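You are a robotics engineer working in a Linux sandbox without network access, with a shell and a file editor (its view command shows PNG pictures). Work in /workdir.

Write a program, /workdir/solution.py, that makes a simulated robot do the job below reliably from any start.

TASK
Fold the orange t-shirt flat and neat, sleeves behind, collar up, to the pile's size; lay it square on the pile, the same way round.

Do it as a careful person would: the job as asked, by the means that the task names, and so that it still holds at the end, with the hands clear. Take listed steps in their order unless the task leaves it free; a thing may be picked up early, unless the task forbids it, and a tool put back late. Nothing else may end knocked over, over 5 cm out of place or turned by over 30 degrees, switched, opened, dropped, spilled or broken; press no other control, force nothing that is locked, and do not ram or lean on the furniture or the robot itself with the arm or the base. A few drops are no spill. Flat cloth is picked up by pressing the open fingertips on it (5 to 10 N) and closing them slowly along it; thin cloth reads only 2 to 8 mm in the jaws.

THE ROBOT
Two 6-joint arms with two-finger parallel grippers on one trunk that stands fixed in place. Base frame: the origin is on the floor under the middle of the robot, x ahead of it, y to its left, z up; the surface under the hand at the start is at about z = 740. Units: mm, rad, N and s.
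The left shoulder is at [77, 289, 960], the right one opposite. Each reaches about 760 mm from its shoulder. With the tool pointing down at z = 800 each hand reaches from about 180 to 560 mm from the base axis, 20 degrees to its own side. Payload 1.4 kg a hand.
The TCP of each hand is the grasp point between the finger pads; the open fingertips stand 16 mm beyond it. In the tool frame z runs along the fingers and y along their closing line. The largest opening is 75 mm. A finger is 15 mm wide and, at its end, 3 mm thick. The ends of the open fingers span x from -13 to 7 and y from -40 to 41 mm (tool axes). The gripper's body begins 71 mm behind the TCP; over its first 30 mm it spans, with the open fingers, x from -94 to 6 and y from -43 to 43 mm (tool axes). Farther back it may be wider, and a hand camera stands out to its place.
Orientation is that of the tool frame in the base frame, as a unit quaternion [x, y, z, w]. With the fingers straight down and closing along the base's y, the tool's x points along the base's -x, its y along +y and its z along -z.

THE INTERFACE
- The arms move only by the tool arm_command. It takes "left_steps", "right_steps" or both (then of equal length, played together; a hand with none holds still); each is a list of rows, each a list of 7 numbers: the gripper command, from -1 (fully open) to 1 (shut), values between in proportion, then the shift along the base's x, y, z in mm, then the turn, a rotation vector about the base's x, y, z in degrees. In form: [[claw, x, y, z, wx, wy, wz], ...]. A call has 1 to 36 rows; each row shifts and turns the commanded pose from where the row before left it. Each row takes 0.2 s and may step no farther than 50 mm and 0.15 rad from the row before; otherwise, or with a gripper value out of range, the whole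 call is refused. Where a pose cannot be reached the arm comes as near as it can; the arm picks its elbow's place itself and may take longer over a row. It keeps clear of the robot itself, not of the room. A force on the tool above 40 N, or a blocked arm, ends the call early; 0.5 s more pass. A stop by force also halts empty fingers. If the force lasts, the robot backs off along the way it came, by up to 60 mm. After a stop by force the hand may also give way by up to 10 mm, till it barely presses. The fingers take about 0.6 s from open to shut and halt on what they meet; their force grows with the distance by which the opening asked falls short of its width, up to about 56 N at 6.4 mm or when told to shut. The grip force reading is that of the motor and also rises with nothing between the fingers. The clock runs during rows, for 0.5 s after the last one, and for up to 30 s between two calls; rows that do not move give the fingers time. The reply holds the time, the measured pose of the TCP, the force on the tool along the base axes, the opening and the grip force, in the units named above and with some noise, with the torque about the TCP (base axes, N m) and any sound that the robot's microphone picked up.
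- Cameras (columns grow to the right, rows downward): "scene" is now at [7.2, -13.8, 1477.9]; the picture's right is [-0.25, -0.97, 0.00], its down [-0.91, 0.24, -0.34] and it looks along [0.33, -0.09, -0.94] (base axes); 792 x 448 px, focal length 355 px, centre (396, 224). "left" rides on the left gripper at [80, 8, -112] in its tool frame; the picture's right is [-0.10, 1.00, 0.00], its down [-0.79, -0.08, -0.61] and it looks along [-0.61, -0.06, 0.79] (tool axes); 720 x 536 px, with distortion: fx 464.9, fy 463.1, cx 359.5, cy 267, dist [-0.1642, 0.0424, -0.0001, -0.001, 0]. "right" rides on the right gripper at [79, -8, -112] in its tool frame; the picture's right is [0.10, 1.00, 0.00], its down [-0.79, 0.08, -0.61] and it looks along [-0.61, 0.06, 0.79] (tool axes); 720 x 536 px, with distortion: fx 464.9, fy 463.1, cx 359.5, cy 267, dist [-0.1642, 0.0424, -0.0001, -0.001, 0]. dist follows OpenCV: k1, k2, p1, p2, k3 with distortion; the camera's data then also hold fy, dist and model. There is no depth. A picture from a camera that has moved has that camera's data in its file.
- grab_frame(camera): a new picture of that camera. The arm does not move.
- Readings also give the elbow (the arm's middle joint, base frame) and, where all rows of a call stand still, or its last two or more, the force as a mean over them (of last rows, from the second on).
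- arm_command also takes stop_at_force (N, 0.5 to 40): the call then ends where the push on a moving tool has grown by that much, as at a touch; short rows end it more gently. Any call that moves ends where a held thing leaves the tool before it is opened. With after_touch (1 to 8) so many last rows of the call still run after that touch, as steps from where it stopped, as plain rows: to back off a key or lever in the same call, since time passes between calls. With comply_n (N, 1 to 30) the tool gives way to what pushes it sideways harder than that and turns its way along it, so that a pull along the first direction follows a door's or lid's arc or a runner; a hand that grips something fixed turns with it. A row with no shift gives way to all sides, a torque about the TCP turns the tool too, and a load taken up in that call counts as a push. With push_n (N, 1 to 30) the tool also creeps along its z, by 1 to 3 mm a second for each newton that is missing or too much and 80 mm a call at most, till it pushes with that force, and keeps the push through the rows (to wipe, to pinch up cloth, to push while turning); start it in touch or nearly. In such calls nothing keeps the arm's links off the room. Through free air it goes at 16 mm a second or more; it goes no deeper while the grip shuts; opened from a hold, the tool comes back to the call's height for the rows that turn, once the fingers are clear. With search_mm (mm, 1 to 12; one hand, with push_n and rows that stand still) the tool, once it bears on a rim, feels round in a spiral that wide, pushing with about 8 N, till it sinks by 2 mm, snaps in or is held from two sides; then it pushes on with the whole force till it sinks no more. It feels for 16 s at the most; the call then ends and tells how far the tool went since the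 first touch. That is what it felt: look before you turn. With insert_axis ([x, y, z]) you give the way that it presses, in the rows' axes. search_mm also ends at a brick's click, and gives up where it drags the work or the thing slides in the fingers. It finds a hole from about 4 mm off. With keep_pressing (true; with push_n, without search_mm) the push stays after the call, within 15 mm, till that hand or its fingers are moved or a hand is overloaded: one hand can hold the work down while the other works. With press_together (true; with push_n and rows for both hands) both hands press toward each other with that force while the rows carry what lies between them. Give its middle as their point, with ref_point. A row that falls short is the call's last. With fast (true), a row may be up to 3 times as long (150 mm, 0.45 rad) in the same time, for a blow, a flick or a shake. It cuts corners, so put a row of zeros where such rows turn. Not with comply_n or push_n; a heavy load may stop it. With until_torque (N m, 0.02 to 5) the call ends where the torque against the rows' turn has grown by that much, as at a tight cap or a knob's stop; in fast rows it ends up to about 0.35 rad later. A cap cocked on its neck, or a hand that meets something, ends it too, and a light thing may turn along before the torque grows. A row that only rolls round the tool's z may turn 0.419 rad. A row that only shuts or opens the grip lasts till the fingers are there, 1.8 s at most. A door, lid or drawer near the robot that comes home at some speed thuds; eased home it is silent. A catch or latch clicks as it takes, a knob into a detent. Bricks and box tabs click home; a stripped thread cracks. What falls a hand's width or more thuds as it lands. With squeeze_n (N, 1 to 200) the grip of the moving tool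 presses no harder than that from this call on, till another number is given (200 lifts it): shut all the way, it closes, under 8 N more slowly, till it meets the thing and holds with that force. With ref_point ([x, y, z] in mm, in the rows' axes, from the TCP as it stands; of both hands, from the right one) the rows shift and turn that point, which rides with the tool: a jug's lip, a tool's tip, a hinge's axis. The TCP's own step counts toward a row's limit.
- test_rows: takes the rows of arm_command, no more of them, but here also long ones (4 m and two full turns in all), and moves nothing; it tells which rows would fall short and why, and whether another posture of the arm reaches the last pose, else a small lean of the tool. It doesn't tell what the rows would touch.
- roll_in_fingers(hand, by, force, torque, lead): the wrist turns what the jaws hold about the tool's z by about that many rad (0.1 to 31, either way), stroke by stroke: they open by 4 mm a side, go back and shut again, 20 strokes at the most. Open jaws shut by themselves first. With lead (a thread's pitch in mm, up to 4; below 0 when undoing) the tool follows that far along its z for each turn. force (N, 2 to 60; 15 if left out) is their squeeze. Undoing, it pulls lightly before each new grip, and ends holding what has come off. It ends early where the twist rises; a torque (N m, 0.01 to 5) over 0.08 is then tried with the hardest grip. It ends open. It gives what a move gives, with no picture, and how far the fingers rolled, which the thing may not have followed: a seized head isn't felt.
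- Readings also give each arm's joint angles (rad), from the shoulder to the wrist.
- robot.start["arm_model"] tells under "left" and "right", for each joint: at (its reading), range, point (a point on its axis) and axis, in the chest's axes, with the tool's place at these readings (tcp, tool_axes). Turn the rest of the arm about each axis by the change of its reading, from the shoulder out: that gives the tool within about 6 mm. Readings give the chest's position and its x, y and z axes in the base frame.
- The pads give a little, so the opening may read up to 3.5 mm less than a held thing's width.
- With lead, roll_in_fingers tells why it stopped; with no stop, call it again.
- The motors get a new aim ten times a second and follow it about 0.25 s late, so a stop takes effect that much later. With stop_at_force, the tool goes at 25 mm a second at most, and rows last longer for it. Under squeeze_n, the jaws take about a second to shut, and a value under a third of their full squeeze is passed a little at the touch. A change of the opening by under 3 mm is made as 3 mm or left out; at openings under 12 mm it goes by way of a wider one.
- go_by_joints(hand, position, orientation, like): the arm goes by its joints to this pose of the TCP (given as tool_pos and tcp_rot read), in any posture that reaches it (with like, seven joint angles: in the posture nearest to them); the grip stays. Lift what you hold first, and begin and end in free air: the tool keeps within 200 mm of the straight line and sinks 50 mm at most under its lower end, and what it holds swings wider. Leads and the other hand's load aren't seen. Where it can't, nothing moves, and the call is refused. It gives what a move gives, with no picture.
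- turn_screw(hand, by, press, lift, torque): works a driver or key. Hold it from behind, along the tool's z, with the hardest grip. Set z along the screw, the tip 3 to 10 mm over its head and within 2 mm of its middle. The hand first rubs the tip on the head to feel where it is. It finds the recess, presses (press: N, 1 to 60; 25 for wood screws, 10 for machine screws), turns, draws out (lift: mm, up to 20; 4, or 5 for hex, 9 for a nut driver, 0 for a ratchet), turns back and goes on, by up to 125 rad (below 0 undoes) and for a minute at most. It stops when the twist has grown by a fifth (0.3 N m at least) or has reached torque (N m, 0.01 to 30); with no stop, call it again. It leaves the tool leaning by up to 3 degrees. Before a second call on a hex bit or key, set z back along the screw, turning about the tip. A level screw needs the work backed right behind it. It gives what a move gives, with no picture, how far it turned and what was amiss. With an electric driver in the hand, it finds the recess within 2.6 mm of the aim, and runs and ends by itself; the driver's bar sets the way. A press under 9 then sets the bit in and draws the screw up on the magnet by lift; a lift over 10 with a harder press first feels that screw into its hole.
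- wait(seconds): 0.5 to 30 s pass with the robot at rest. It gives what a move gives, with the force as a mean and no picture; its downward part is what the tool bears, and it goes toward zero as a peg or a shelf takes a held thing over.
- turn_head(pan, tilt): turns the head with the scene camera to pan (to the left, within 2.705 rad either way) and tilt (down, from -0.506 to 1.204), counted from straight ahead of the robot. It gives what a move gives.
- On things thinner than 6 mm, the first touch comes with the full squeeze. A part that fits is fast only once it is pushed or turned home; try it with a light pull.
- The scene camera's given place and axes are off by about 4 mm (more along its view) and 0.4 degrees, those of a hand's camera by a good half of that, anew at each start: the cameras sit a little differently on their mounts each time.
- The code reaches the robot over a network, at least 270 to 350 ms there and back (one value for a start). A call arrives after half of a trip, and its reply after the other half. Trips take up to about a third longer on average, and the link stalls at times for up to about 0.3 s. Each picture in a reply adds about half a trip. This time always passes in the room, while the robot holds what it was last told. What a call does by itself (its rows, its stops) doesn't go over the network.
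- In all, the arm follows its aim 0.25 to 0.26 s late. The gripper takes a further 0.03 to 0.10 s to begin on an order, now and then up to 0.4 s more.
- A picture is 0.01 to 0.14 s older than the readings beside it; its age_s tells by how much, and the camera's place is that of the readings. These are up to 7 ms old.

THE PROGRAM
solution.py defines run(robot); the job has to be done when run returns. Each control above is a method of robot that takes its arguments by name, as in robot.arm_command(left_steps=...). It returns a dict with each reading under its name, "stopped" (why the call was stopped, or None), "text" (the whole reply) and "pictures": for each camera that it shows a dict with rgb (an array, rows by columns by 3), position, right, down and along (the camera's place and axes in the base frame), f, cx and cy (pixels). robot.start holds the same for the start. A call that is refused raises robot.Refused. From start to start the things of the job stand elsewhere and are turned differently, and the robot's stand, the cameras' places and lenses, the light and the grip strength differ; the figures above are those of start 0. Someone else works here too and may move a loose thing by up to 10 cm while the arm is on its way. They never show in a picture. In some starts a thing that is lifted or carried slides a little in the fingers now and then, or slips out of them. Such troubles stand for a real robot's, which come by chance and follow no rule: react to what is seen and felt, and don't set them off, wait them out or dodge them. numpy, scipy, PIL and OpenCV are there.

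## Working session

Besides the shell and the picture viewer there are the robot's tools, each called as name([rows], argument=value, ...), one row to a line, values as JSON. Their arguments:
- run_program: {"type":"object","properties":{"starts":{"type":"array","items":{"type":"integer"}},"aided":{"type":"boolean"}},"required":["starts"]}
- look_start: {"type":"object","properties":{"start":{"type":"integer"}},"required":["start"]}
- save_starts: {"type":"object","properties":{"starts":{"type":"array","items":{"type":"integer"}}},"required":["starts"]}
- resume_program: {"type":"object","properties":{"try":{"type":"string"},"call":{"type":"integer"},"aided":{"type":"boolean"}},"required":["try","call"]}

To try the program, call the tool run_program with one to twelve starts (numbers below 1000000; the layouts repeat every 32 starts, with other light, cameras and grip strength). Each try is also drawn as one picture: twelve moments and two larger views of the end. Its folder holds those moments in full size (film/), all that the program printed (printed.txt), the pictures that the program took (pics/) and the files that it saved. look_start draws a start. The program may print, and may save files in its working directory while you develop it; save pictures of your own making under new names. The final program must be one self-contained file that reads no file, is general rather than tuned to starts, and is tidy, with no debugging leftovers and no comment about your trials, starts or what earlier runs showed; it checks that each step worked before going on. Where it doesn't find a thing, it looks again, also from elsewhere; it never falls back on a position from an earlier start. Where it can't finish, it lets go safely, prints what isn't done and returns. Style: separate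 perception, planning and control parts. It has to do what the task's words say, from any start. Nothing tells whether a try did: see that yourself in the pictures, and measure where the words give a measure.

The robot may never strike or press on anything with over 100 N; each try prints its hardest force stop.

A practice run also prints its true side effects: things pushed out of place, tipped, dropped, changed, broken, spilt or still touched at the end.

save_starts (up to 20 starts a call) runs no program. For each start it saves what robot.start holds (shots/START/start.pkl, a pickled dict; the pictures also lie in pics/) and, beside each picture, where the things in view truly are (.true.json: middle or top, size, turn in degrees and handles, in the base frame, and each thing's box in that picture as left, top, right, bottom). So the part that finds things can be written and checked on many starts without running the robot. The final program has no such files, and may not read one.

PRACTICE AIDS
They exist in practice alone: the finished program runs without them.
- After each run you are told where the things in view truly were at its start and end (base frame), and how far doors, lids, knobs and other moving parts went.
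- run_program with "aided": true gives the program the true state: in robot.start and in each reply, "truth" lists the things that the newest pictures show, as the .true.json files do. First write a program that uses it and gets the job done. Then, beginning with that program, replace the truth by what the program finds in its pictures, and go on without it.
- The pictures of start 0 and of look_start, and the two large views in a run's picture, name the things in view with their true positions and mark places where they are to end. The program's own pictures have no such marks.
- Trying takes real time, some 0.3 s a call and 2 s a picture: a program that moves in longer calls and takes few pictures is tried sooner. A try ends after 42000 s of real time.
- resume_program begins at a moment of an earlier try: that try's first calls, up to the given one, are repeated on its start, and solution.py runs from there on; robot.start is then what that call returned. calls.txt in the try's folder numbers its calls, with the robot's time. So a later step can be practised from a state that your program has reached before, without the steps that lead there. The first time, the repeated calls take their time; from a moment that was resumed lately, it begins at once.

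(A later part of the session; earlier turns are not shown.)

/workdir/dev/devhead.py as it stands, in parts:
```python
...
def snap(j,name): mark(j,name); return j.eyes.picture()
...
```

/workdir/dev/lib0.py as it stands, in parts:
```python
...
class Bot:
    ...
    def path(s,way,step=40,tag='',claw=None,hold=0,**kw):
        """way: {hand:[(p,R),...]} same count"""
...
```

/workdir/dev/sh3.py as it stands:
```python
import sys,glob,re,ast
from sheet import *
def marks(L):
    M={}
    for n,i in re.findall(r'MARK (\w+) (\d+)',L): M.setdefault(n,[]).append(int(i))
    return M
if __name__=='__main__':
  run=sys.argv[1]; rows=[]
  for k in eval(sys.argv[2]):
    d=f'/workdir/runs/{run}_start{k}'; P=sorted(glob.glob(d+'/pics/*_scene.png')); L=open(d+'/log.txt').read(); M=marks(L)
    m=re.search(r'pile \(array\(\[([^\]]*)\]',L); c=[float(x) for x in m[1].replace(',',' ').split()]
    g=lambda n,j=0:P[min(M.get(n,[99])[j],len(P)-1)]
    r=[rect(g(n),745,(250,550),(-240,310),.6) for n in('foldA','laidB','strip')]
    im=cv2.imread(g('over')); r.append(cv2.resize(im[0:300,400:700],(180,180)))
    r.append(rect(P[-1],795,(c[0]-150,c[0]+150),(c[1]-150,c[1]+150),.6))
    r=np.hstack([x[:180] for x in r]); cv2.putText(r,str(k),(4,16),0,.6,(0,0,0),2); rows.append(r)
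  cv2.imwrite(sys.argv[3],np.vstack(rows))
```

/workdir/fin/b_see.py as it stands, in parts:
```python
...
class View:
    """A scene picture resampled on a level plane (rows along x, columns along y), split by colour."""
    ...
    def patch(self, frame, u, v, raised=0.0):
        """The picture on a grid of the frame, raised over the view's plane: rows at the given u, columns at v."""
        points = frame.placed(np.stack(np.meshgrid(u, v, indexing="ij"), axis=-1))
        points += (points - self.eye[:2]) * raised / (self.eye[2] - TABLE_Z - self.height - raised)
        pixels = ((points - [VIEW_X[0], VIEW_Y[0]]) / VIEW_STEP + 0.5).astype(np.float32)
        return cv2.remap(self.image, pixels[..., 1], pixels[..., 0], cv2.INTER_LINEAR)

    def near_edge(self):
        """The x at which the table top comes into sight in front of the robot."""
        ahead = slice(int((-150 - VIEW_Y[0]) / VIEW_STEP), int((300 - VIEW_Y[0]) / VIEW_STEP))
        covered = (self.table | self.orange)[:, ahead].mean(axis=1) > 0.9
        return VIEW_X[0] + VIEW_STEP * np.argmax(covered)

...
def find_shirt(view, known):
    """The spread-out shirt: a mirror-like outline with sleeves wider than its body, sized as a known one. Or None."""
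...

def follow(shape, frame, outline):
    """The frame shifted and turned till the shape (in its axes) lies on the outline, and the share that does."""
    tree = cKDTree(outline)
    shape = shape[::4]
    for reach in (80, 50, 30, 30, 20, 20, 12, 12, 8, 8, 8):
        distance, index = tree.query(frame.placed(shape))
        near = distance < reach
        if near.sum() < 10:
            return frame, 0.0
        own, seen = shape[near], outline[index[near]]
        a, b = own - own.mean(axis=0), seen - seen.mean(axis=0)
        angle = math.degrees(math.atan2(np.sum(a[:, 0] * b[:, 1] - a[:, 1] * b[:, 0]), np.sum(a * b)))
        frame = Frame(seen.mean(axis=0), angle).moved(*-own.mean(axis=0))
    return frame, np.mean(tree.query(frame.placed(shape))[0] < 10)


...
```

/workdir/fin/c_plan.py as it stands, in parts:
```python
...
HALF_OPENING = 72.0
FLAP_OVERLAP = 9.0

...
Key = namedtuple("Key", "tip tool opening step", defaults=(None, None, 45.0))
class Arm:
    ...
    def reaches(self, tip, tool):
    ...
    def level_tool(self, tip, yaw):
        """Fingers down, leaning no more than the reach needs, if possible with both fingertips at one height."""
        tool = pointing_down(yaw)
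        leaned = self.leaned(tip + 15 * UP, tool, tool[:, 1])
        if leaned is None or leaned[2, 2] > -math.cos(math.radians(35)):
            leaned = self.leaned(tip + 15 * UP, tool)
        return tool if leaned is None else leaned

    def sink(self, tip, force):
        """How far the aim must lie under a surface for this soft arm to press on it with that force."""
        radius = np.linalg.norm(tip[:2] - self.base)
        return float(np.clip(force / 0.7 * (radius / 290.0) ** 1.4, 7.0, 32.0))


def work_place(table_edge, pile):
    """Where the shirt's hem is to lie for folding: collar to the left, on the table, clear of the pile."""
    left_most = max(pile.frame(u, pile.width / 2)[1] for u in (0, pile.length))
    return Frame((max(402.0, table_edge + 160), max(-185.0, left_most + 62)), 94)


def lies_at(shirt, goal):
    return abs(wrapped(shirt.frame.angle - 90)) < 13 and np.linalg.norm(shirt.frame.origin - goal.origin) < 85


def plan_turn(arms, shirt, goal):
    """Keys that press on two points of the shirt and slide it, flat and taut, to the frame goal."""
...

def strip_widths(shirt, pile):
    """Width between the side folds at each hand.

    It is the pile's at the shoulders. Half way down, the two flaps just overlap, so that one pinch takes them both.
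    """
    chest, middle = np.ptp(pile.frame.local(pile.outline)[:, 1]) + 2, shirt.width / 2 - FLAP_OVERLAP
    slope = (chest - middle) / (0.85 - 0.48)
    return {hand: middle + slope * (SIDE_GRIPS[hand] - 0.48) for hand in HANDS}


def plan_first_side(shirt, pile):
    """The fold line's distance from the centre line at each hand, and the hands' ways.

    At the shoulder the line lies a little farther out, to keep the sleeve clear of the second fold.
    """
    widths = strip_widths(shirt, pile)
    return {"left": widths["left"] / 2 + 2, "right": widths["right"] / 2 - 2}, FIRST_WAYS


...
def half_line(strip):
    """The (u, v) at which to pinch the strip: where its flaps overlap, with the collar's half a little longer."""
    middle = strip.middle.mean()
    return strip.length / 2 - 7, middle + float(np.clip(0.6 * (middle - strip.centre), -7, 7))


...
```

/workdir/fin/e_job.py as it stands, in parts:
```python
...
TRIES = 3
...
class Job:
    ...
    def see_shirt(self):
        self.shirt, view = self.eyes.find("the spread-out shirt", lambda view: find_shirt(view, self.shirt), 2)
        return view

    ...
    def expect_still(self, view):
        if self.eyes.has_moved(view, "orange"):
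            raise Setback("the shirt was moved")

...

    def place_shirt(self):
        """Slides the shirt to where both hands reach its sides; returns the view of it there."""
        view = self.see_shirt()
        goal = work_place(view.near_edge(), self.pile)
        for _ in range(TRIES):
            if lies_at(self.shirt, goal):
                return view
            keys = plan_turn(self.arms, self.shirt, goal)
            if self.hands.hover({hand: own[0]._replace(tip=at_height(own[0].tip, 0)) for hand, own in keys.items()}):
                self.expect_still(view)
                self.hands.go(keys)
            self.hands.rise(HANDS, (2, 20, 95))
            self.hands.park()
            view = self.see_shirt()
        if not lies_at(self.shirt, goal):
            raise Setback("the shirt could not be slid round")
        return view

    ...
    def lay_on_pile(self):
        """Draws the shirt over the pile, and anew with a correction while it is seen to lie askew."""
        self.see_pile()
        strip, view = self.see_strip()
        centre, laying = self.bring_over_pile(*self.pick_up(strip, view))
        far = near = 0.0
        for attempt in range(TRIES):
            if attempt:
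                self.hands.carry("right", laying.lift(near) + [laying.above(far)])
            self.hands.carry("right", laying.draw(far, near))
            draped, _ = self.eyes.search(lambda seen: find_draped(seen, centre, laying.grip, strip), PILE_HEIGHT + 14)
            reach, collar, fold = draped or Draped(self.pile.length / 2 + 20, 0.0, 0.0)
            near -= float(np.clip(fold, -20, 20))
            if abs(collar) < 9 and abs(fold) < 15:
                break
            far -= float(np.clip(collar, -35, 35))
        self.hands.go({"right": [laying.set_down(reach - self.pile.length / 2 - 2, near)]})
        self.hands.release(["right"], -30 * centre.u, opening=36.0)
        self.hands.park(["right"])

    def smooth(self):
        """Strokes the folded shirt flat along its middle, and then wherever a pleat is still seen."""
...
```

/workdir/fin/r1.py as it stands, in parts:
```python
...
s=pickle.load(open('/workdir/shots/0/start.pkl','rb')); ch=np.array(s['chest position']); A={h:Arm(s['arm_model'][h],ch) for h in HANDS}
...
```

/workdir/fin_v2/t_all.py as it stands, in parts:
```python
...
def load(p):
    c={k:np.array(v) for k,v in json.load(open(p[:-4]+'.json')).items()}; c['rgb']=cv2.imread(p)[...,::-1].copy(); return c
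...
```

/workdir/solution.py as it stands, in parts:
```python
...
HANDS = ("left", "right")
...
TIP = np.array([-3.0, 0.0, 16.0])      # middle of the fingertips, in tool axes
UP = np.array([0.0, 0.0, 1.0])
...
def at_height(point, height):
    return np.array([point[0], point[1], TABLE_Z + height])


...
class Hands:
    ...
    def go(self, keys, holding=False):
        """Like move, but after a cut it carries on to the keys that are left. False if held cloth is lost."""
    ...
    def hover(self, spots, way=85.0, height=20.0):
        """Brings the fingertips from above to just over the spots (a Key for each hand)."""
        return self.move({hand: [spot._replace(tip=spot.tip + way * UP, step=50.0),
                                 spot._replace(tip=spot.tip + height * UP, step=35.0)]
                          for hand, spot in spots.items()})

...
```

```bash
cd /workdir/fin; ls ../runs/025_start89 ../runs/025_start89/film; cat ../runs/025_start89/printed.txt; cat truec.py; cat ends.py; grep -h "orange\|corners" ../runs/023_start64/log.txt | tail -2; cat build.sh; cat fake3.py
```

```text
../runs/025_start89:
calls.txt
film
film.png
pics
printed.txt
solution.py

../runs/025_start89/film:
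00_0s.png
01_9s.png
02_27s.png
03_47s.png
04_63s.png
05_82s.png
06_87s.png
07_113s.png
08_130s.png
09_138s.png
10_165s.png
11_174s.png
The shirt is folded and lies on the pile: against the pile its length differs by 22 mm, its width by 16 mm, its edges by up to 12 mm and its direction by 2 degrees
from ends import *
import ast
run,names=sys.argv[1:3]
for k in sys.argv[3:]:
    t=open(f'/workdir/runs/{run}_start{k}/log.txt').read(); M=marks2(t); c,a=pile_truth(int(k)); F=Frame(c,a); o=k
    for n in names.split(','):
        T=ast.literal_eval(re.search(r"snap %d \S+ (.*)"%M[n],t).group(1))[0]; q=F.local(np.array(T['corners']))
        near=q[np.argsort(q[:,0])[:2]]; far=q[np.argsort(q[:,0])[2:]]; near=near[np.argsort(-near[:,1])]; far=far[np.argsort(-far[:,1])]
        o+=f" | {n} fold {near[0]}{near[1]} W{np.linalg.norm(near[0]-near[1]):.0f} far {far[0]}{far[1]} W{np.linalg.norm(far[0]-far[1]):.0f} neck{F.local(np.array(T['neck']))}"
    print(re.sub(r'\.(?=[\] ])','',re.sub(' +',' ',o)))
# ends.py RUN marks(comma) out starts...
from t_all import *
import re
from sh4 import pile_truth,prect
def marks2(t): return {m:int(n) for m,n in re.findall(r'MARK (\S+) (\d+)',t)}
if __name__=='__main__':
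    run,names,out=sys.argv[1:4]; cols=[]
    for k in sys.argv[4:]:
        d=f'/workdir/runs/{run}_start{k}'; t=open(d+'/log.txt').read(); M=marks2(t); P=sorted(glob.glob(d+'/pics/*_scene.png')); c,a=pile_truth(int(k)); col=[]
        for n in names.split(','):
            o=prect(P[M[n]] if n in M else P[-1],c,a,795,.95,140); cv2.putText(o,f'{k} {n}',(4,14),0,.5,(0,0,0),2); col.append(o)
        cols.append(np.vstack(col)); print(k,re.findall('VAR (.*)',t),[re.search(r"snap %d .*?'top_z': (\d+)"%M[n],t).group(1) for n in names.split(',') if n in M])
    cv2.imwrite(out,np.hstack(cols))
snap 18 package<run [{'centre': [303.0, -472.0, 795.0], 'corners': [[407.0, -564.0, 791.0], [408.0, -380.0, 789.0], [206.0, -394.0, 797.0], [199.0, -542.0, 791.0]], 'top_z': 816.0, 'own_corners': [[394.0, -481.0, 794.0], [385.0, -490.0, 790.0], [362.0, -416.0, 800.0], [363.0, -512.0, 793.0]], 'lies_open': 0.26, 'neck': [416.0, -469.0, 782.0]}]
snap 19 package<run [{'centre': [300.0, -500.0, 796.0], 'corners': [[407.0, -586.0, 783.0], [395.0, -405.0, 793.0], [206.0, -425.0, 795.0], [200.0, -571.0, 787.0]], 'top_z': 822.0, 'own_corners': [[391.0, -502.0, 795.0], [383.0, -511.0, 791.0], [352.0, -444.0, 803.0], [363.0, -535.0, 795.0]], 'lies_open': 0.25, 'neck': [409.0, -492.0, 783.0]}]
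cd /workdir/fin; cat a_head.py b_see.py c_plan.py d_ctl.py e_job.py > /workdir/solution.py; awk 'length>120{print FILENAME": "FNR" too long"}' /workdir/solution.py; python -m pyflakes /workdir/solution.py 2>/dev/null; wc -l /workdir/solution.py
# replays an earlier run's pictures by step against the kinematic stand-in
import sys,glob,inspect
sys.path[:0]=['/workdir','/workdir/dev']
from fake import *
import solution as S
from sh3 import marks
class F3(Fake):
    def __init__(s,run,k):
        Fake.__init__(s,k%32); s.d=f'/workdir/runs/{run}_start{k}/'; s.M=marks(open(s.d+'log.txt').read()); s.P=sorted(glob.glob(s.d+'pics/*_scene.png')); s.phase=None; s.calls=0
    def arm_command(s,**k):
        names=[f.function for f in inspect.stack()]; s.calls+=1
        if 'place_shirt' in names and 'park' in names: s.phase='rotated'
        if 'release' in names: s.phase={'rotated':'foldA','foldA':'strip'}.get(s.phase,'end')
        if 'bring_over_pile' in names: s.phase='over'
        if 'lay_on_pile' in names and 'carry' in names and s.phase=='over' and 'bring_over_pile' not in names: s.phase='lay'
        o=Fake.arm_command(s,**k); o['text']=''; return o
    def grab_frame(s,camera):
        s.pic=(s.P[s.M[s.phase][-1] if s.phase else 1] if camera=='scene' else sorted(glob.glob(s.d+'pics/*_right.png'))[1])[:-4]
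        return Fake.grab_frame(s,camera)
for a in sys.argv[2:]:
    f=F3(sys.argv[1],int(a)); S.run(f); print(a,'time',round(f.st['time']),'calls',f.calls)
```

```bash
cd /workdir; rm -rf fin_v3; cp -r fin fin_v3; cp solution.py solution_025.py; cd fin
python - <<'EOF'
import re
def sub(f,a,b):
    t=open(f).read(); assert t.count(a)==1,(f,a,t.count(a)); open(f,'w').write(t.replace(a,b))
sub('b_see.py','''def follow(shape, frame, outline):''','''def find_wrinkle(view, shirt):
    """The side (1 or -1) on which a wrinkle's shadow runs across the spread-out shirt; None if it is smooth."""
    u, v = np.arange(0.15 * shirt.length, 0.8 * shirt.length, 2.0), np.arange(0.2 * shirt.width, 0.36 * shirt.width, 2.0)
    shadows = {}
    for side in (1, -1):
        shade = np.log(view.patch(shirt.frame, u, side * v).sum(axis=2) + 1)
        slope = np.gradient(cv2.GaussianBlur(shade, (0, 0), 1.0), axis=0)
        shadows[side] = cv2.GaussianBlur(np.abs(cv2.blur(slope, (7, 1))), (0, 0), 1.5).mean(axis=1).max()
    side = max(shadows, key=shadows.get)
    return side if shadows[side] > 0.014 else None


def follow(shape, frame, outline):'''.replace("u, v = np.arange(0.15 * shirt.length, 0.8 * shirt.length, 2.0), np.arange(0.2 * shirt.width, 0.36 * shirt.width, 2.0)","u, v = np.arange(0.15, 0.8, 0.0045) * shirt.length, np.arange(0.2, 0.36, 0.006) * shirt.width"))
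sub('c_plan.py','FLAP_OVERLAP = 9.0','FLAP_OVERLAP = 13.0')
sub('c_plan.py','''def strip_widths(shirt, pile):''','''def plan_stretch(arms, shirt, side):
    """Keys that press on both ends of one side of the shirt and draw it taut."""
    keys = {}
    for hand, part, pull, twist in (("left", 0.84, 32.0, 180), ("right", 0.1, -16.0, 0)):
        tips = [shirt.frame(part * shirt.length + way, side * 0.32 * shirt.width) for way in (0, pull)]
        tool = arms[hand].level_tool(tips[-1], shirt.frame.angle - twist)
        keys[hand] = [Key(tip - arms[hand].sink(tip, 6.0) * UP, tool, 0.0, 11.0) for tip in tips]
    return keys


def strip_widths(shirt, pile):''')
sub('c_plan.py','widths["left"] / 2 + 2, "right"','widths["left"] / 2 + 4, "right"')
sub('c_plan.py','np.clip(0.6 * (middle - strip.centre), -7, 7)','np.clip(0.5 * (middle - strip.centre), -3, 3)')
sub('e_job.py','''    def place_shirt(self):
        """Slides the shirt to where both hands reach its sides; returns the view of it there."""
        view = self.see_shirt()
        goal = work_place(view.near_edge(), self.pile)
        for _ in range(TRIES):
            if lies_at(self.shirt, goal):
                return view
            keys = plan_turn(self.arms, self.shirt, goal)
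            if self.hands.hover({hand: own[0]._replace(tip=at_height(own[0].tip, 0)) for hand, own in keys.items()}):
                self.expect_still(view)
                self.hands.go(keys)
''','''    def place_shirt(self):
        """Slides the shirt to where both hands reach its sides and draws it smooth; returns the view of it there."""
        view = self.see_shirt()
        goal = work_place(view.near_edge(), self.pile)
        for _ in range(TRIES + 1):
            if not lies_at(self.shirt, goal):
                keys = plan_turn(self.arms, self.shirt, goal)
            elif side := find_wrinkle(view, self.shirt):
                keys = plan_stretch(self.arms, self.shirt, side)
            else:
                return view
            if self.hands.hover({hand: own[0]._replace(tip=at_height(own[0].tip, 0)) for hand, own in keys.items()}):
                self.expect_still(view)
                self.hands.go(keys)
''')
sub('e_job.py','abs(collar) < 9 and','abs(collar) < 13 and')
EOF
bash build.sh
cat > xdev2.py <<'EOF'


import sys
np.set_printoptions(precision=0, suppress=True, linewidth=200)
LOG=open('log.txt','w')
def log(*a): print(*a,file=LOG,flush=True)
def stack():
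    f=sys._getframe(2); names=[]
    while f: names.append(f.f_code.co_name); f=f.f_back
    return [n for n in names if n not in('go','move','carry','picture','search','find','persist')]
class Spy:
    def __init__(s,r): s.r=r; s.n=0; s.h=0
    def __getattr__(s,k): return getattr(s.r,k)
    def arm_command(s,**k):
        L=s.r.arm_command(**k); w=stack(); o=f"t={L['time']:.1f} {'<'.join(w[:2])}({len(next(iter(k.values())))}) {L['stopped'] or ''}"
        for h in HANDS:
            if h+'_steps' in k:
                R=Rotation.from_quat(L[h+'_tcp_rot']).as_matrix(); o+=f" | {h[0]} {np.array(L[h+'_tool_pos'])+R@TIP} F{np.array(L[h+'_ft_force'])} w{L[h+'_width']}"
        log(o,*[l for l in L['text'].split('\n') if 'reach' in l])
        if w[:2]==['pinch','pick_up']: s.grab_frame('right')
        return L
    def grab_frame(s,camera):
        o=s.r.grab_frame(camera=camera); w='<'.join(stack()[:3])
        if camera=='scene':
            s.n+=1; log('snap',s.n,w,[{k:t[k] for k in t if k in('corners','own_corners','neck','top_z','centre','lies_open')} for t in o.get('truth') or [] if 'orange' in t['name']])
        elif camera=='right': s.h+=1; log('hand',s.h,w)
        return o
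_run=run
def run(robot): _run(Spy(robot))
EOF
cat > t_wr3.py <<'EOF'
from stages import *
from r1 import A
for a in sys.argv[1:]:
    run,k=a.split(':'); P=sorted(glob.glob(f'/workdir/runs/{run}_start{k}/pics/*_scene.png')); s0=find_shirt(View(load(P[2]),2),None); o=[]
    for p in P[2:7:2]:
        v=View(load(p),2); s=find_shirt(v,s0)
        if s: o.append((round(s.frame.angle),round(s.length),find_wrinkle(v,s))); last=s
    K=plan_stretch(A,last,-1)
    print(a,o,[(h,np.round(math.degrees(math.acos(-q[0].tool[2,2]))),all(A[h].reaches(x.tip,x.tool) for x in q)) for h,q in K.items()])
EOF
python t_wr3.py 022:67 022:72 023:74 023:75 024:77 024:82 024:86 024:87 025:{88..99}
```

```text
1109 /workdir/solution.py
022:67 [(-2, 442, None), (88, 433, -1)] [('left', np.float64(0.0), True), ('right', np.float64(4.0), False)]
022:72 [(-6, 445, None), (84, 433, -1)] [('left', np.float64(0.0), True), ('right', np.float64(0.0), True)]
023:74 [(-16, 455, None), (86, 446, -1)] [('left', np.float64(0.0), True), ('right', np.float64(0.0), True)]
023:75 [(8, 448, None), (84, 445, None)] [('left', np.float64(2.0), False), ('right', np.float64(0.0), False)]
024:77 [(-1, 446, None), (83, 438, -1)] [('left', np.float64(0.0), True), ('right', np.float64(0.0), True)]
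024:82 [(-1, 457, None), (81, 439, -1)] [('left', np.float64(1.0), False), ('right', np.float64(0.0), True)]
024:86 [(-9, 445, None), (91, 438, -1)] [('left', np.float64(0.0), True), ('right', np.float64(0.0), True)]
024:87 [(-1, 447, None), (90, 432, -1)] [('left', np.float64(0.0), True), ('right', np.float64(0.0), True)]
025:88 [(3, 447, None), (87, 447, None)] [('left', np.float64(0.0), True), ('right', np.float64(0.0), True)]
025:89 [(-9, 445, None), (88, 439, -1)] [('left', np.float64(0.0), True), ('right', np.float64(0.0), True)]
025:90 [(6, 446, None), (84, 443, None)] [('left', np.float64(0.0), True), ('right', np.float64(0.0), True)]
025:91 [(11, 447, None), (83, 442, None)] [('left', np.float64(0.0), True), ('right', np.float64(0.0), True)]
025:92 [(4, 447, None), (88, 446, None)] [('left', np.float64(0.0), True), ('right', np.float64(0.0), True)]
025:93 [(2, 452, None), (83, 450, None)] [('left', np.float64(0.0), True), ('right', np.float64(0.0), True)]
025:94 [(-4, 452, None), (86, 442, None)] [('left', np.float64(0.0), True), ('right', np.float64(0.0), True)]
025:95 [(-5, 453, None), (83, 446, None)] [('left', np.float64(0.0), False), ('right', np.float64(0.0), True)]
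025:96 [(8, 449, None), (81, 441, None)] [('left', np.float64(0.0), True), ('right', np.float64(0.0), True)]
025:97 [(-10, 446, None), (87, 439, None)] [('left', np.float64(0.0), True), ('right', np.float64(0.0), True)]
025:98 [(-2, 451, None), (88, 443, None)] [('left', np.float64(0.0), True), ('right', np.float64(1.0), False)]
025:99 [(-2, 444, None), (86, 432, -1)] [('left', np.float64(0.0), True), ('right', np.float64(0.0), True)]
```

```bash
cd /workdir/fin; bash build.sh; cat xdev2.py >> ../solution.py; python - <<'EOF'
import sys; sys.path[:0]=['/workdir']
import solution
EOF
python fake3.py 021 18 2>&1 | tail -3
```

```text
1109 /workdir/solution.py
The shirt is folded and lies on the pile: against the pile its length differs by 5 mm, its width by 13 mm, its edges by up to 10 mm and its direction by -2 degrees
18 time 158 calls 55
```

run_program(starts=[67,72,77,82,86,87,89,99,81,94,78,98], aided=true)

```text
start 67: the program ran to its end; ended at 145 s after 77 calls; force stops 0; side effects: none; picture: runs/026_start67/film.png
truly, at the start (base frame, mm): orange t-shirt middle [537.0, 82.0, 742.0], its own corners (two of the hem, then the upper outer ends) [[312.0, 257.0, 742.0], [299.0, -75.0, 742.0], [642.0, -175.0, 743.0], [662.0, 329.0, 743.0]], the middle of its top edge [740.0, 74.0, 742.0], 100% lying open; folded blue t-shirt middle [407.0, -243.0, 771.0], turned -99.0 degrees; folded white t-shirt middle [405.0, -245.0, 750.0], turned -101.0 degrees
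truly, at the end (base frame, mm): orange t-shirt middle [424.0, -229.0, 797.0], its own corners (two of the hem, then the upper outer ends) [[518.0, -238.0, 800.0], [509.0, -220.0, 794.0], [485.0, -180.0, 794.0], [482.0, -282.0, 790.0]], the middle of its top edge [534.0, -243.0, 797.0], 24% lying open; folded blue t-shirt middle [407.0, -243.0, 771.0], turned -99.0 degrees; folded white t-shirt middle [405.0, -245.0, 750.0], turned -101.0 degrees
The shirt is folded and lies on the pile: against the pile its length differs by -2 mm, its width by 3 mm, its edges by up to 22 mm and its direction by 5 degrees

start 72: the program ran to its end; ended at 161 s after 85 calls; force stops 0; side effects: none; picture: runs/026_start72/film.png
truly, at the start (base frame, mm): orange t-shirt middle [496.0, -72.0, 742.0], its own corners (two of the hem, then the upper outer ends) [[284.0, 119.0, 742.0], [248.0, -212.0, 742.0], [582.0, -335.0, 743.0], [638.0, 166.0, 743.0]], the middle of its top edge [698.0, -94.0, 742.0], 100% lying open; folded blue t-shirt middle [443.0, -500.0, 771.0], turned -113.0 degrees; folded white t-shirt middle [441.0, -492.0, 750.0], turned -116.0 degrees
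truly, at the end (base frame, mm): orange t-shirt middle [442.0, -510.0, 793.0], its own corners (two of the hem, then the upper outer ends) [[521.0, -558.0, 792.0], [500.0, -559.0, 790.0], [528.0, -511.0, 797.0], [520.0, -550.0, 795.0]], the middle of its top edge [531.0, -571.0, 783.0], 29% lying open; folded blue t-shirt middle [443.0, -500.0, 771.0], turned -113.0 degrees; folded white t-shirt middle [441.0, -492.0, 750.0], turned -116.0 degrees
Not done: the shirt does not lie neatly on the pile: against the pile its length differs by 22 mm, its width by 36 mm, its edges by up to 26 mm and its direction by -3 degrees

start 77: the program ran to its end; ended at 145 s after 80 calls; force stops 0; side effects: none; picture: runs/026_start77/film.png
truly, at the start (base frame, mm): orange t-shirt middle [438.0, -16.0, 742.0], its own corners (two of the hem, then the upper outer ends) [[211.0, 156.0, 742.0], [203.0, -177.0, 742.0], [547.0, -271.0, 743.0], [559.0, 233.0, 743.0]], the middle of its top edge [641.0, -21.0, 742.0], 100% lying open; folded blue t-shirt middle [293.0, -383.0, 771.0], turned -85.0 degrees; folded white t-shirt middle [294.0, -377.0, 750.0], turned -88.0 degrees
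truly, at the end (base frame, mm): orange t-shirt middle [282.0, -378.0, 795.0], its own corners (two of the hem, then the upper outer ends) [[380.0, -357.0, 793.0], [374.0, -381.0, 793.0], [317.0, -301.0, 795.0], [339.0, -411.0, 791.0]], the middle of its top edge [390.0, -367.0, 788.0], 26% lying open; folded blue t-shirt middle [293.0, -383.0, 771.0], turned -85.0 degrees; folded white t-shirt middle [294.0, -377.0, 750.0], turned -88.0 degrees
The shirt is folded and lies on the pile: against the pile its length differs by 17 mm, its width by 23 mm, its edges by up to 23 mm and its direction by 6 degrees

start 82: the program ran to its end; ended at 145 s after 77 calls; force stops 0; side effects: none; picture: runs/026_start82/film.png
truly, at the start (base frame, mm): orange t-shirt middle [434.0, -56.0, 742.0], its own corners (two of the hem, then the upper outer ends) [[206.0, 114.0, 742.0], [200.0, -219.0, 742.0], [544.0, -311.0, 743.0], [553.0, 194.0, 743.0]], the middle of its top edge [637.0, -60.0, 742.0], 100% lying open; folded blue t-shirt middle [405.0, -476.0, 771.0], turned -113.0 degrees; folded white t-shirt middle [403.0, -467.0, 750.0], turned -115.0 degrees
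truly, at the end (base frame, mm): orange t-shirt middle [395.0, -469.0, 795.0], its own corners (two of the hem, then the upper outer ends) [[469.0, -510.0, 796.0], [477.0, -500.0, 793.0], [468.0, -422.0, 790.0], [459.0, -532.0, 793.0]], the middle of its top edge [491.0, -525.0, 786.0], 27% lying open; folded blue t-shirt middle [405.0, -476.0, 771.0], turned -113.0 degrees; folded white t-shirt middle [403.0, -467.0, 750.0], turned -115.0 degrees
The shirt is folded and lies on the pile: against the pile its length differs by 12 mm, its width by 18 mm, its edges by up to 16 mm and its direction by 4 degrees

start 86: the program ran to its end; ended at 174 s after 91 calls; force stops 0; side effects: none; picture: runs/026_start86/film.png
truly, at the start (base frame, mm): orange t-shirt middle [449.0, 69.0, 742.0], its own corners (two of the hem, then the upper outer ends) [[246.0, 269.0, 742.0], [195.0, -60.0, 742.0], [524.0, -198.0, 743.0], [601.0, 301.0, 743.0]], the middle of its top edge [650.0, 38.0, 742.0], 100% lying open; folded blue t-shirt middle [321.0, -323.0, 771.0], turned -84.0 degrees; folded white t-shirt middle [321.0, -316.0, 750.0], turned -87.0 degrees
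truly, at the end (base frame, mm): orange t-shirt middle [316.0, -311.0, 796.0], its own corners (two of the hem, then the upper outer ends) [[407.0, -313.0, 800.0], [394.0, -282.0, 794.0], [363.0, -254.0, 796.0], [391.0, -353.0, 790.0]], the middle of its top edge [419.0, -306.0, 785.0], 24% lying open; folded blue t-shirt middle [321.0, -323.0, 771.0], turned -84.0 degrees; folded white t-shirt middle [321.0, -316.0, 750.0], turned -87.0 degrees
truly, parts that move: washing machine start button slides from 0 (shut) to 2 (open) mm: -0 at the start, -0 to -0 on the way, -0 at the end
The shirt is folded and lies on the pile: against the pile its length differs by 14 mm, its width by 5 mm, its edges by up to 22 mm and its direction by 5 degrees

start 87: the program ran to its end; ended at 161 s after 84 calls; force stops 0; side effects: none; picture: runs/026_start87/film.png
truly, at the start (base frame, mm): orange t-shirt middle [565.0, 100.0, 742.0], its own corners (two of the hem, then the upper outer ends) [[336.0, 270.0, 742.0], [331.0, -63.0, 742.0], [676.0, -154.0, 743.0], [683.0, 351.0, 743.0]], the middle of its top edge [768.0, 97.0, 742.0], 100% lying open; folded blue t-shirt middle [519.0, -370.0, 771.0], turned -103.0 degrees; folded white t-shirt middle [517.0, -369.0, 750.0], turned -105.0 degrees
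truly, at the end (base frame, mm): orange t-shirt middle [518.0, -353.0, 796.0], its own corners (two of the hem, then the upper outer ends) [[613.0, -389.0, 796.0], [611.0, -358.0, 790.0], [575.0, -301.0, 790.0], [571.0, -387.0, 795.0]], the middle of its top edge [623.0, -389.0, 796.0], 23% lying open; folded blue t-shirt middle [519.0, -370.0, 771.0], turned -103.0 degrees; folded white t-shirt middle [517.0, -369.0, 750.0], turned -105.0 degrees
Not done: the shirt lies on the pile, but a pleat is left in it: against the pile its length differs by 6 mm, its width by -3 mm, its edges by up to 17 mm and its direction by 1 degrees

start 89: the program ran to its end; ended at 159 s after 82 calls; force stops 0; side effects: none; picture: runs/026_start89/film.png
truly, at the start (base frame, mm): orange t-shirt middle [434.0, 24.0, 742.0], its own corners (two of the hem, then the upper outer ends) [[230.0, 223.0, 742.0], [180.0, -106.0, 742.0], [510.0, -243.0, 743.0], [585.0, 256.0, 743.0]], the middle of its top edge [635.0, -7.0, 742.0], 100% lying open; folded blue t-shirt middle [324.0, -404.0, 771.0], turned -107.0 degrees; folded white t-shirt middle [322.0, -400.0, 750.0], turned -109.0 degrees
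truly, at the end (base frame, mm): orange t-shirt middle [317.0, -409.0, 794.0], its own corners (two of the hem, then the upper outer ends) [[389.0, -461.0, 800.0], [406.0, -438.0, 792.0], [378.0, -353.0, 796.0], [397.0, -439.0, 799.0]], the middle of its top edge [406.0, -469.0, 787.0], 26% lying open; folded blue t-shirt middle [324.0, -404.0, 771.0], turned -107.0 degrees; folded white t-shirt middle [322.0, -400.0, 750.0], turned -109.0 degrees
The shirt is folded and lies on the pile: against the pile its length differs by 9 mm, its width by 22 mm, its edges by up to 15 mm and its direction by 2 degrees

start 99: the program ran to its end; ended at 166 s after 90 calls; force stops 0; side effects: none; picture: runs/026_start99/film.png
truly, at the start (base frame, mm): orange t-shirt middle [537.0, 82.0, 742.0], its own corners (two of the hem, then the upper outer ends) [[313.0, 257.0, 742.0], [299.0, -75.0, 742.0], [642.0, -175.0, 743.0], [662.0, 329.0, 743.0]], the middle of its top edge [740.0, 73.0, 742.0], 100% lying open; folded blue t-shirt middle [407.0, -243.0, 771.0], turned -99.0 degrees; folded white t-shirt middle [405.0, -245.0, 750.0], turned -101.0 degrees
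truly, at the end (base frame, mm): orange t-shirt middle [445.0, -237.0, 795.0], its own corners (two of the hem, then the upper outer ends) [[537.0, -255.0, 792.0], [518.0, -256.0, 794.0], [518.0, -191.0, 795.0], [503.0, -280.0, 791.0]], the middle of its top edge [544.0, -251.0, 788.0], 25% lying open; folded blue t-shirt middle [407.0, -243.0, 771.0], turned -99.0 degrees; folded white t-shirt middle [405.0, -245.0, 750.0], turned -101.0 degrees
Not done: the shirt does not lie neatly on the pile: against the pile its length differs by 2 mm, its width by 7 mm, its edges by up to 44 mm and its direction by 2 degrees

start 81: the program ran to its end; ended at 129 s after 67 calls; force stops 0; side effects: none; picture: runs/026_start81/film.png
truly, at the start (base frame, mm): orange t-shirt middle [461.0, 68.0, 742.0], its own corners (two of the hem, then the upper outer ends) [[258.0, 268.0, 742.0], [207.0, -61.0, 742.0], [536.0, -199.0, 743.0], [613.0, 300.0, 743.0]], the middle of its top edge [662.0, 37.0, 742.0], 100% lying open; folded blue t-shirt middle [331.0, -351.0, 771.0], turned -116.0 degrees; folded white t-shirt middle [330.0, -342.0, 750.0], turned -119.0 degrees
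truly, at the end (base frame, mm): orange t-shirt middle [321.0, -352.0, 794.0], its own corners (two of the hem, then the upper outer ends) [[383.0, -412.0, 797.0], [397.0, -381.0, 790.0], [402.0, -339.0, 795.0], [365.0, -421.0, 796.0]], the middle of its top edge [411.0, -405.0, 783.0], 27% lying open; folded blue t-shirt middle [331.0, -351.0, 771.0], turned -116.0 degrees; folded white t-shirt middle [330.0, -342.0, 750.0], turned -119.0 degrees
truly, parts that move: washing machine start button slides from 0 (shut) to 2 (open) mm: -0 at the start, -0 to -0 on the way, -0 at the end
The shirt is folded and lies on the pile: against the pile its length differs by 5 mm, its width by 17 mm, its edges by up to 13 mm and its direction by 1 degrees

start 94: the program ran to its end; ended at 132 s after 71 calls; force stops 0; side effects: none; picture: runs/026_start94/film.png
truly, at the start (base frame, mm): orange t-shirt middle [493.0, 34.0, 742.0], its own corners (two of the hem, then the upper outer ends) [[272.0, 214.0, 742.0], [252.0, -118.0, 742.0], [592.0, -225.0, 743.0], [624.0, 278.0, 743.0]], the middle of its top edge [696.0, 21.0, 742.0], 100% lying open; folded blue t-shirt middle [341.0, -361.0, 771.0], turned -94.0 degrees; folded white t-shirt middle [339.0, -362.0, 750.0], turned -97.0 degrees
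truly, at the end (base frame, mm): orange t-shirt middle [327.0, -356.0, 795.0], its own corners (two of the hem, then the upper outer ends) [[436.0, -362.0, 797.0], [418.0, -337.0, 791.0], [384.0, -300.0, 800.0], [384.0, -392.0, 797.0]], the middle of its top edge [428.0, -373.0, 802.0], 25% lying open; folded blue t-shirt middle [341.0, -361.0, 771.0], turned -94.0 degrees; folded white t-shirt middle [339.0, -362.0, 750.0], turned -97.0 degrees
The shirt is folded and lies on the pile: against the pile its length differs by 7 mm, its width by 15 mm, its edges by up to 17 mm and its direction by 4 degrees

start 78: the program ran to its end; ended at 133 s after 70 calls; force stops 0; side effects: none; picture: runs/026_start78/film.png
truly, at the start (base frame, mm): orange t-shirt middle [473.0, 27.0, 742.0], its own corners (two of the hem, then the upper outer ends) [[267.0, 225.0, 742.0], [220.0, -105.0, 742.0], [551.0, -239.0, 743.0], [622.0, 261.0, 743.0]], the middle of its top edge [674.0, -2.0, 742.0], 100% lying open; folded blue t-shirt middle [390.0, -400.0, 771.0], turned -115.0 degrees; folded white t-shirt middle [389.0, -391.0, 750.0], turned -118.0 degrees
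truly, at the end (base frame, mm): orange t-shirt middle [377.0, -393.0, 794.0], its own corners (two of the hem, then the upper outer ends) [[468.0, -430.0, 792.0], [442.0, -470.0, 790.0], [457.0, -359.0, 795.0], [413.0, -449.0, 791.0]], the middle of its top edge [474.0, -443.0, 786.0], 28% lying open; folded blue t-shirt middle [390.0, -400.0, 771.0], turned -115.0 degrees; folded white t-shirt middle [389.0, -391.0, 750.0], turned -118.0 degrees
Not done: the shirt does not lie neatly on the pile: against the pile its length differs by 16 mm, its width by 29 mm, its edges by up to 17 mm and its direction by -1 degrees

start 98: the program ran to its end; ended at 124 s after 67 calls; force stops 0; side effects: none; picture: runs/026_start98/film.png
truly, at the start (base frame, mm): orange t-shirt middle [510.0, 138.0, 742.0], its own corners (two of the hem, then the upper outer ends) [[286.0, 314.0, 742.0], [272.0, -19.0, 742.0], [614.0, -120.0, 743.0], [636.0, 385.0, 743.0]], the middle of its top edge [713.0, 129.0, 742.0], 100% lying open; folded blue t-shirt middle [395.0, -276.0, 771.0], turned -75.0 degrees; folded white t-shirt middle [394.0, -267.0, 750.0], turned -78.0 degrees
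truly, at the end (base frame, mm): orange t-shirt middle [387.0, -286.0, 795.0], its own corners (two of the hem, then the upper outer ends) [[477.0, -294.0, 799.0], [464.0, -252.0, 790.0], [429.0, -218.0, 794.0], [457.0, -330.0, 796.0]], the middle of its top edge [489.0, -276.0, 783.0], 25% lying open; folded blue t-shirt middle [397.0, -282.0, 771.0], turned -77.0 degrees; folded white t-shirt middle [396.0, -273.0, 750.0], turned -80.0 degrees
The shirt is folded and lies on the pile: against the pile its length differs by 14 mm, its width by 10 mm, its edges by up to 19 mm and its direction by -5 degrees
```

```bash
cd /workdir/dev; python sh4.py "[('026',k,-1,795) for k in (67,72,77,82,86,87,89,99,81,94,78,98)]" /tmp/s2.png; cd ../fin; for k in 67 72 77 82 86 87 89 99 81 94 78 98; do echo $k slides $(grep -c "place_shirt<fold_first_side" ../runs/026_start$k/log.txt) $(grep "^t=.* pinch<pick_up" ../runs/026_start$k/log.txt | grep -o "w[0-9.]*$" | tr '\n' ' ') draws $(grep -c "^snap.*lay_on_pile<do" ../runs/026_start$k/log.txt); done; sed -n 1,200p ../runs/026_start99/log.txt | cut -c1-200 | tail -62
```

```text
67 slides 6 w72.1 w7.8 draws 3
72 slides 6 w71.8 w7.0 w72.4 w72.4 w7.3 draws 3
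77 slides 6 w72.0 w7.4 draws 3
82 slides 6 w72.2 w7.7 draws 4
86 slides 5 w71.8 w6.6 w72.5 w72.5 w9.0 draws 4
87 slides 5 w72.1 w8.3 draws 4
89 slides 6 w71.7 w8.0 draws 3
99 slides 6 w71.8 w7.6 draws 5
81 slides 3 w71.4 w8.2 draws 3
94 slides 4 w71.7 w7.3 draws 4
78 slides 3 w71.4 w7.5 draws 4
98 slides 3 w72.3 w8.8 draws 3
t=48.6 pinch<fold_side(12)  | r [346. -60. 757.] F[ 6.  6. -3.] w45.1
t=49.8 hover<pinch(2)  | r [348. -57. 768.] F[ 0. -1.  2.] w45.1
t=51.4 pinch<fold_side(4)  | r [345. -55. 744.] F[ 2.  4. 12.] w45.1
t=54.0 pinch<fold_side(9)  | r [359. -56. 742.] F[-8. -3. 11.] w2.0
t=57.3 pinch<fold_side(12)  | r [339. -61. 753.] F[-4. -1. -2.] w45.3
t=58.6 hover<pinch(2)  | r [347. -54. 768.] F[-2. -1.  4.] w45.3
t=60.2 pinch<fold_side(4)  | r [341. -58. 742.] F[-5. -2.  9.] w45.3
t=62.8 pinch<fold_side(9)  | r [356. -59. 742.] F[-2.  2.  9.] w3.2
t=67.6 fold_side<fold_first_side(20)  | l [319. 324. 749.] F[ 4. -0. -1.] w3.4 | r [335. -59. 749.] F[ 3.  3. -1.] w3.2
t=70.1 release<fold_side(8)  | l [293. 325. 844.] F[-4.  2. -3.] w30.4 | r [314. -65. 840.] F[-1. -3. -4.] w30.2
t=73.5 park<fold_side(13)  | l [282. 490. 898.] F[ 3.  1. -0.] w30.4 | r [ 215. -489.  950.] F[-3.  4. -3.] w30.2
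snap 8 see_half_folded<fold_first_side<do [{'centre': [427.0, 149.0, 744.0], 'corners': [[322.0, -78.0, 747.0], [550.0, -85.0, 742.0], [644.0, 259.0, 742.0], [304.0, 335.0, 746.0]], 'top_z': 760.0, 'o
snap 9 see_half_folded<fold_second_side<do [{'centre': [427.0, 149.0, 744.0], 'corners': [[322.0, -78.0, 747.0], [550.0, -85.0, 742.0], [644.0, 259.0, 742.0], [304.0, 335.0, 746.0]], 'top_z': 760.0, '
t=79.2 hover<sight(20)  | l [465. 328. 773.] F[-2.  1.  2.] w45.4 | r [523. -53. 776.] F[-4. -3.  2.] w43.5
snap 10 has_moved<expect_still<sight [{'centre': [427.0, 149.0, 744.0], 'corners': [[322.0, -78.0, 747.0], [550.0, -85.0, 742.0], [644.0, 259.0, 742.0], [304.0, 335.0, 746.0]], 'top_z': 760.0, 'own_co
hand 2 sight<fold_side<fold_second_side
t=82.1 hover<pinch(3)  | l [489. 321. 765.] F[-2.  0.  2.] w45.4 | r [439. -54. 762.] F[-4. -3.  1.] w43.5
t=84.0 pinch<fold_side(5)  | l [495. 321. 742.] F[-11.   0.  11.] w45.2 | r [444. -52. 742.] F[-7. -5.  8.] w43.5
t=86.7 pinch<fold_side(9)  | l [495. 322. 742.] F[ 5. -0. 10.] w3.0 | r [439. -50. 742.] F[4. 1. 8.] w2.9
t=91.1 fold_side<fold_second_side(18)  | l [499. 323. 755.] F[-9. -0.  2.] w2.9 | r [435. -52. 756.] F[-8. -5.  1.] w2.9
t=93.6 release<fold_side(8)  | l [515. 323. 838.] F[-2. -1. -3.] w29.9 | r [449. -57. 841.] F[-4. -2. -3.] w29.9
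t=97.2 park<fold_side(14)  | l [278. 489. 899.] F[ 3.  1. -0.] w29.9 | r [ 214. -491.  951.] F[-3.  3. -3.] w29.9
snap 11 see_strip<fold_second_side<do [{'centre': [408.0, 158.0, 748.0], 'corners': [[447.0, -78.0, 755.0], [509.0, 333.0, 756.0], [327.0, 341.0, 746.0], [323.0, -67.0, 748.0]], 'top_z': 765.0, 'own_c
snap 12 see_pile<lay_on_pile<do [{'centre': [408.0, 158.0, 748.0], 'corners': [[447.0, -78.0, 755.0], [509.0, 333.0, 756.0], [327.0, 341.0, 746.0], [323.0, -67.0, 748.0]], 'top_z': 765.0, 'own_corners
snap 13 see_strip<lay_on_pile<do [{'centre': [408.0, 158.0, 748.0], 'corners': [[447.0, -78.0, 755.0], [509.0, 333.0, 756.0], [327.0, 341.0, 746.0], [323.0, -67.0, 748.0]], 'top_z': 765.0, 'own_corner
t=102.6 hover<sight(16)  | r [371. 146. 786.] F[-1.  1.  3.] w71.8
snap 14 has_moved<expect_still<sight [{'centre': [408.0, 158.0, 748.0], 'corners': [[447.0, -78.0, 755.0], [509.0, 333.0, 756.0], [327.0, 341.0, 746.0], [323.0, -67.0, 748.0]], 'top_z': 765.0, 'own_co
hand 3 sight<pick_up<lay_on_pile
t=105.0 hover<pinch(2)  | r [407. 140. 768.] F[-1. -2. -1.] w71.8
t=106.8 pinch<pick_up(5)  | r [414. 145. 752.] F[-7. -7. 10.] w71.8
hand 4 arm_command<pinch<pick_up
t=110.5 pinch<pick_up(12)  | r [421. 148. 752.] F[3. 6. 9.] w7.6
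hand 5 arm_command<pinch<pick_up
t=114.0 pick_up<lay_on_pile(11)  | r [ 422.  162. 1011.] F[ 3.  4. -0.] w7.4
t=117.7 bring_over_pile<lay_on_pile(14)  | r [ 603. -268. 1033.] F[-7. -2. -6.] w7.1
snap 15 has_moved<bring_over_pile<lay_on_pile [{'centre': [606.0, -255.0, 950.0], 'corners': [[575.0, -331.0, 1025.0], [673.0, -305.0, 855.0], [651.0, -172.0, 869.0], [544.0, -233.0, 856.0]], 'top_z':
t=121.9 lay_on_pile<do(16)  | r [ 384. -237.  841.] F[ 7.  2. -2.] w7.0 right hand out of reach, approached as far as the arm can: row 14 (row 14: joint 6 at its end (1 is at the shoulder); short by 9
snap 16 lay_on_pile<do<run [{'centre': [458.0, -242.0, 807.0], 'corners': [[542.0, -343.0, 775.0], [553.0, -160.0, 768.0], [394.0, -159.0, 840.0], [376.0, -307.0, 843.0]], 'top_z': 867.0, 'own_corners
snap 17 lay_on_pile<do<run [{'centre': [458.0, -242.0, 807.0], 'corners': [[542.0, -343.0, 775.0], [552.0, -160.0, 768.0], [394.0, -159.0, 840.0], [376.0, -307.0, 843.0]], 'top_z': 867.0, 'own_corners
snap 18 lay_on_pile<do<run [{'centre': [458.0, -242.0, 807.0], 'corners': [[542.0, -343.0, 775.0], [552.0, -160.0, 768.0], [394.0, -159.0, 840.0], [376.0, -307.0, 843.0]], 'top_z': 867.0, 'own_corners
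t=127.9 lay_on_pile<do(6)  | r [ 372. -238.  834.] F[ 4.  1. -0.] w7.0 right hand out of reach, approached as far as the arm can: row 2 (row 2: joint 6 at its end (1 is at the shoulder); short by 15.0
t=129.3 release<lay_on_pile(8)  | r [ 358. -238.  838.] F[6. 2. 0.] w36.0 right hand out of reach, approached as far as the arm can: row 3 (row 3: joint 6 at its end (1 is at the shoulder); short by 1
t=130.8 release<lay_on_pile(6)  | r [ 352. -237.  839.] F[ 3.  1. -0.] w36.0 right hand out of reach, approached as far as the arm can: row 2 (row 2: joint 6 at its end (1 is at the shoulder); short b
t=132.2 release<lay_on_pile(5)  | r [ 342. -237.  856.] F[ 1. -1. -2.] w36.0 right hand out of reach, approached as far as the arm can: row 3 (row 3: joint 6 at its end (1 is at the shoulder); short b
t=133.7 release<lay_on_pile(3)  | r [ 342. -236.  931.] F[-2. -1. -3.] w36.0
t=137.9 park<lay_on_pile(17)  | r [ 219. -487.  954.] F[ 1.  1. -2.] w36.0
snap 19 see_package<smooth<do [{'centre': [445.0, -239.0, 797.0], 'corners': [[538.0, -340.0, 786.0], [545.0, -156.0, 772.0], [360.0, -159.0, 805.0], [343.0, -304.0, 795.0]], 'top_z': 820.0, 'own_corn
t=142.6 hover<spread(9)  | r [ 491. -233.  838.] F[4. 0. 3.] w42.0
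t=144.4 spread<smooth(5)  | r [ 491. -233.  795.] F[-3. -0.  4.] w42.0
t=146.6 spread<smooth(7)  | r [ 491. -232.  793.] F[1. 1. 4.] w74.8
t=148.3 spread<smooth(4)  | r [ 488. -232.  847.] F[-1. -1. -2.] w75.0
t=149.8 hover<spread(3)  | r [ 431. -229.  833.] F[2. 0. 2.] w42.4
t=151.5 spread<smooth(5)  | r [ 435. -227.  797.] F[ 0. -0.  4.] w42.4
t=153.7 spread<smooth(7)  | r [ 434. -227.  794.] F[-3. -1.  4.] w74.8
t=155.3 spread<smooth(4)  | r [ 431. -228.  854.] F[-3. -1. -2.] w75.0
t=156.8 hover<spread(3)  | r [ 371. -222.  838.] F[-1. -1.  2.] w42.2
t=158.4 spread<smooth(4)  | r [ 372. -222.  796.] F[-2.  0.  4.] w42.1
t=160.6 spread<smooth(7)  | r [ 371. -224.  794.] F[-1.  1.  2.] w74.9
t=162.3 spread<smooth(4)  | r [ 370. -224.  855.] F[-1.  0. -3.] w75.0
t=164.6 park<smooth(7)  | r [ 212. -489.  949.] F[ 1.  1. -1.] w75.0
snap 20 see_package<smooth<do [{'centre': [445.0, -237.0, 795.0], 'corners': [[537.0, -339.0, 788.0], [547.0, -159.0, 771.0], [359.0, -153.0, 796.0], [342.0, -304.0, 794.0]], 'top_z': 816.0, 'own_corn
snap 21 see_package<measure<do [{'centre': [445.0, -237.0, 795.0], 'corners': [[537.0, -339.0, 788.0], [547.0, -159.0, 771.0], [359.0, -153.0, 796.0], [342.0, -304.0, 794.0]], 'top_z': 816.0, 'own_cor
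```

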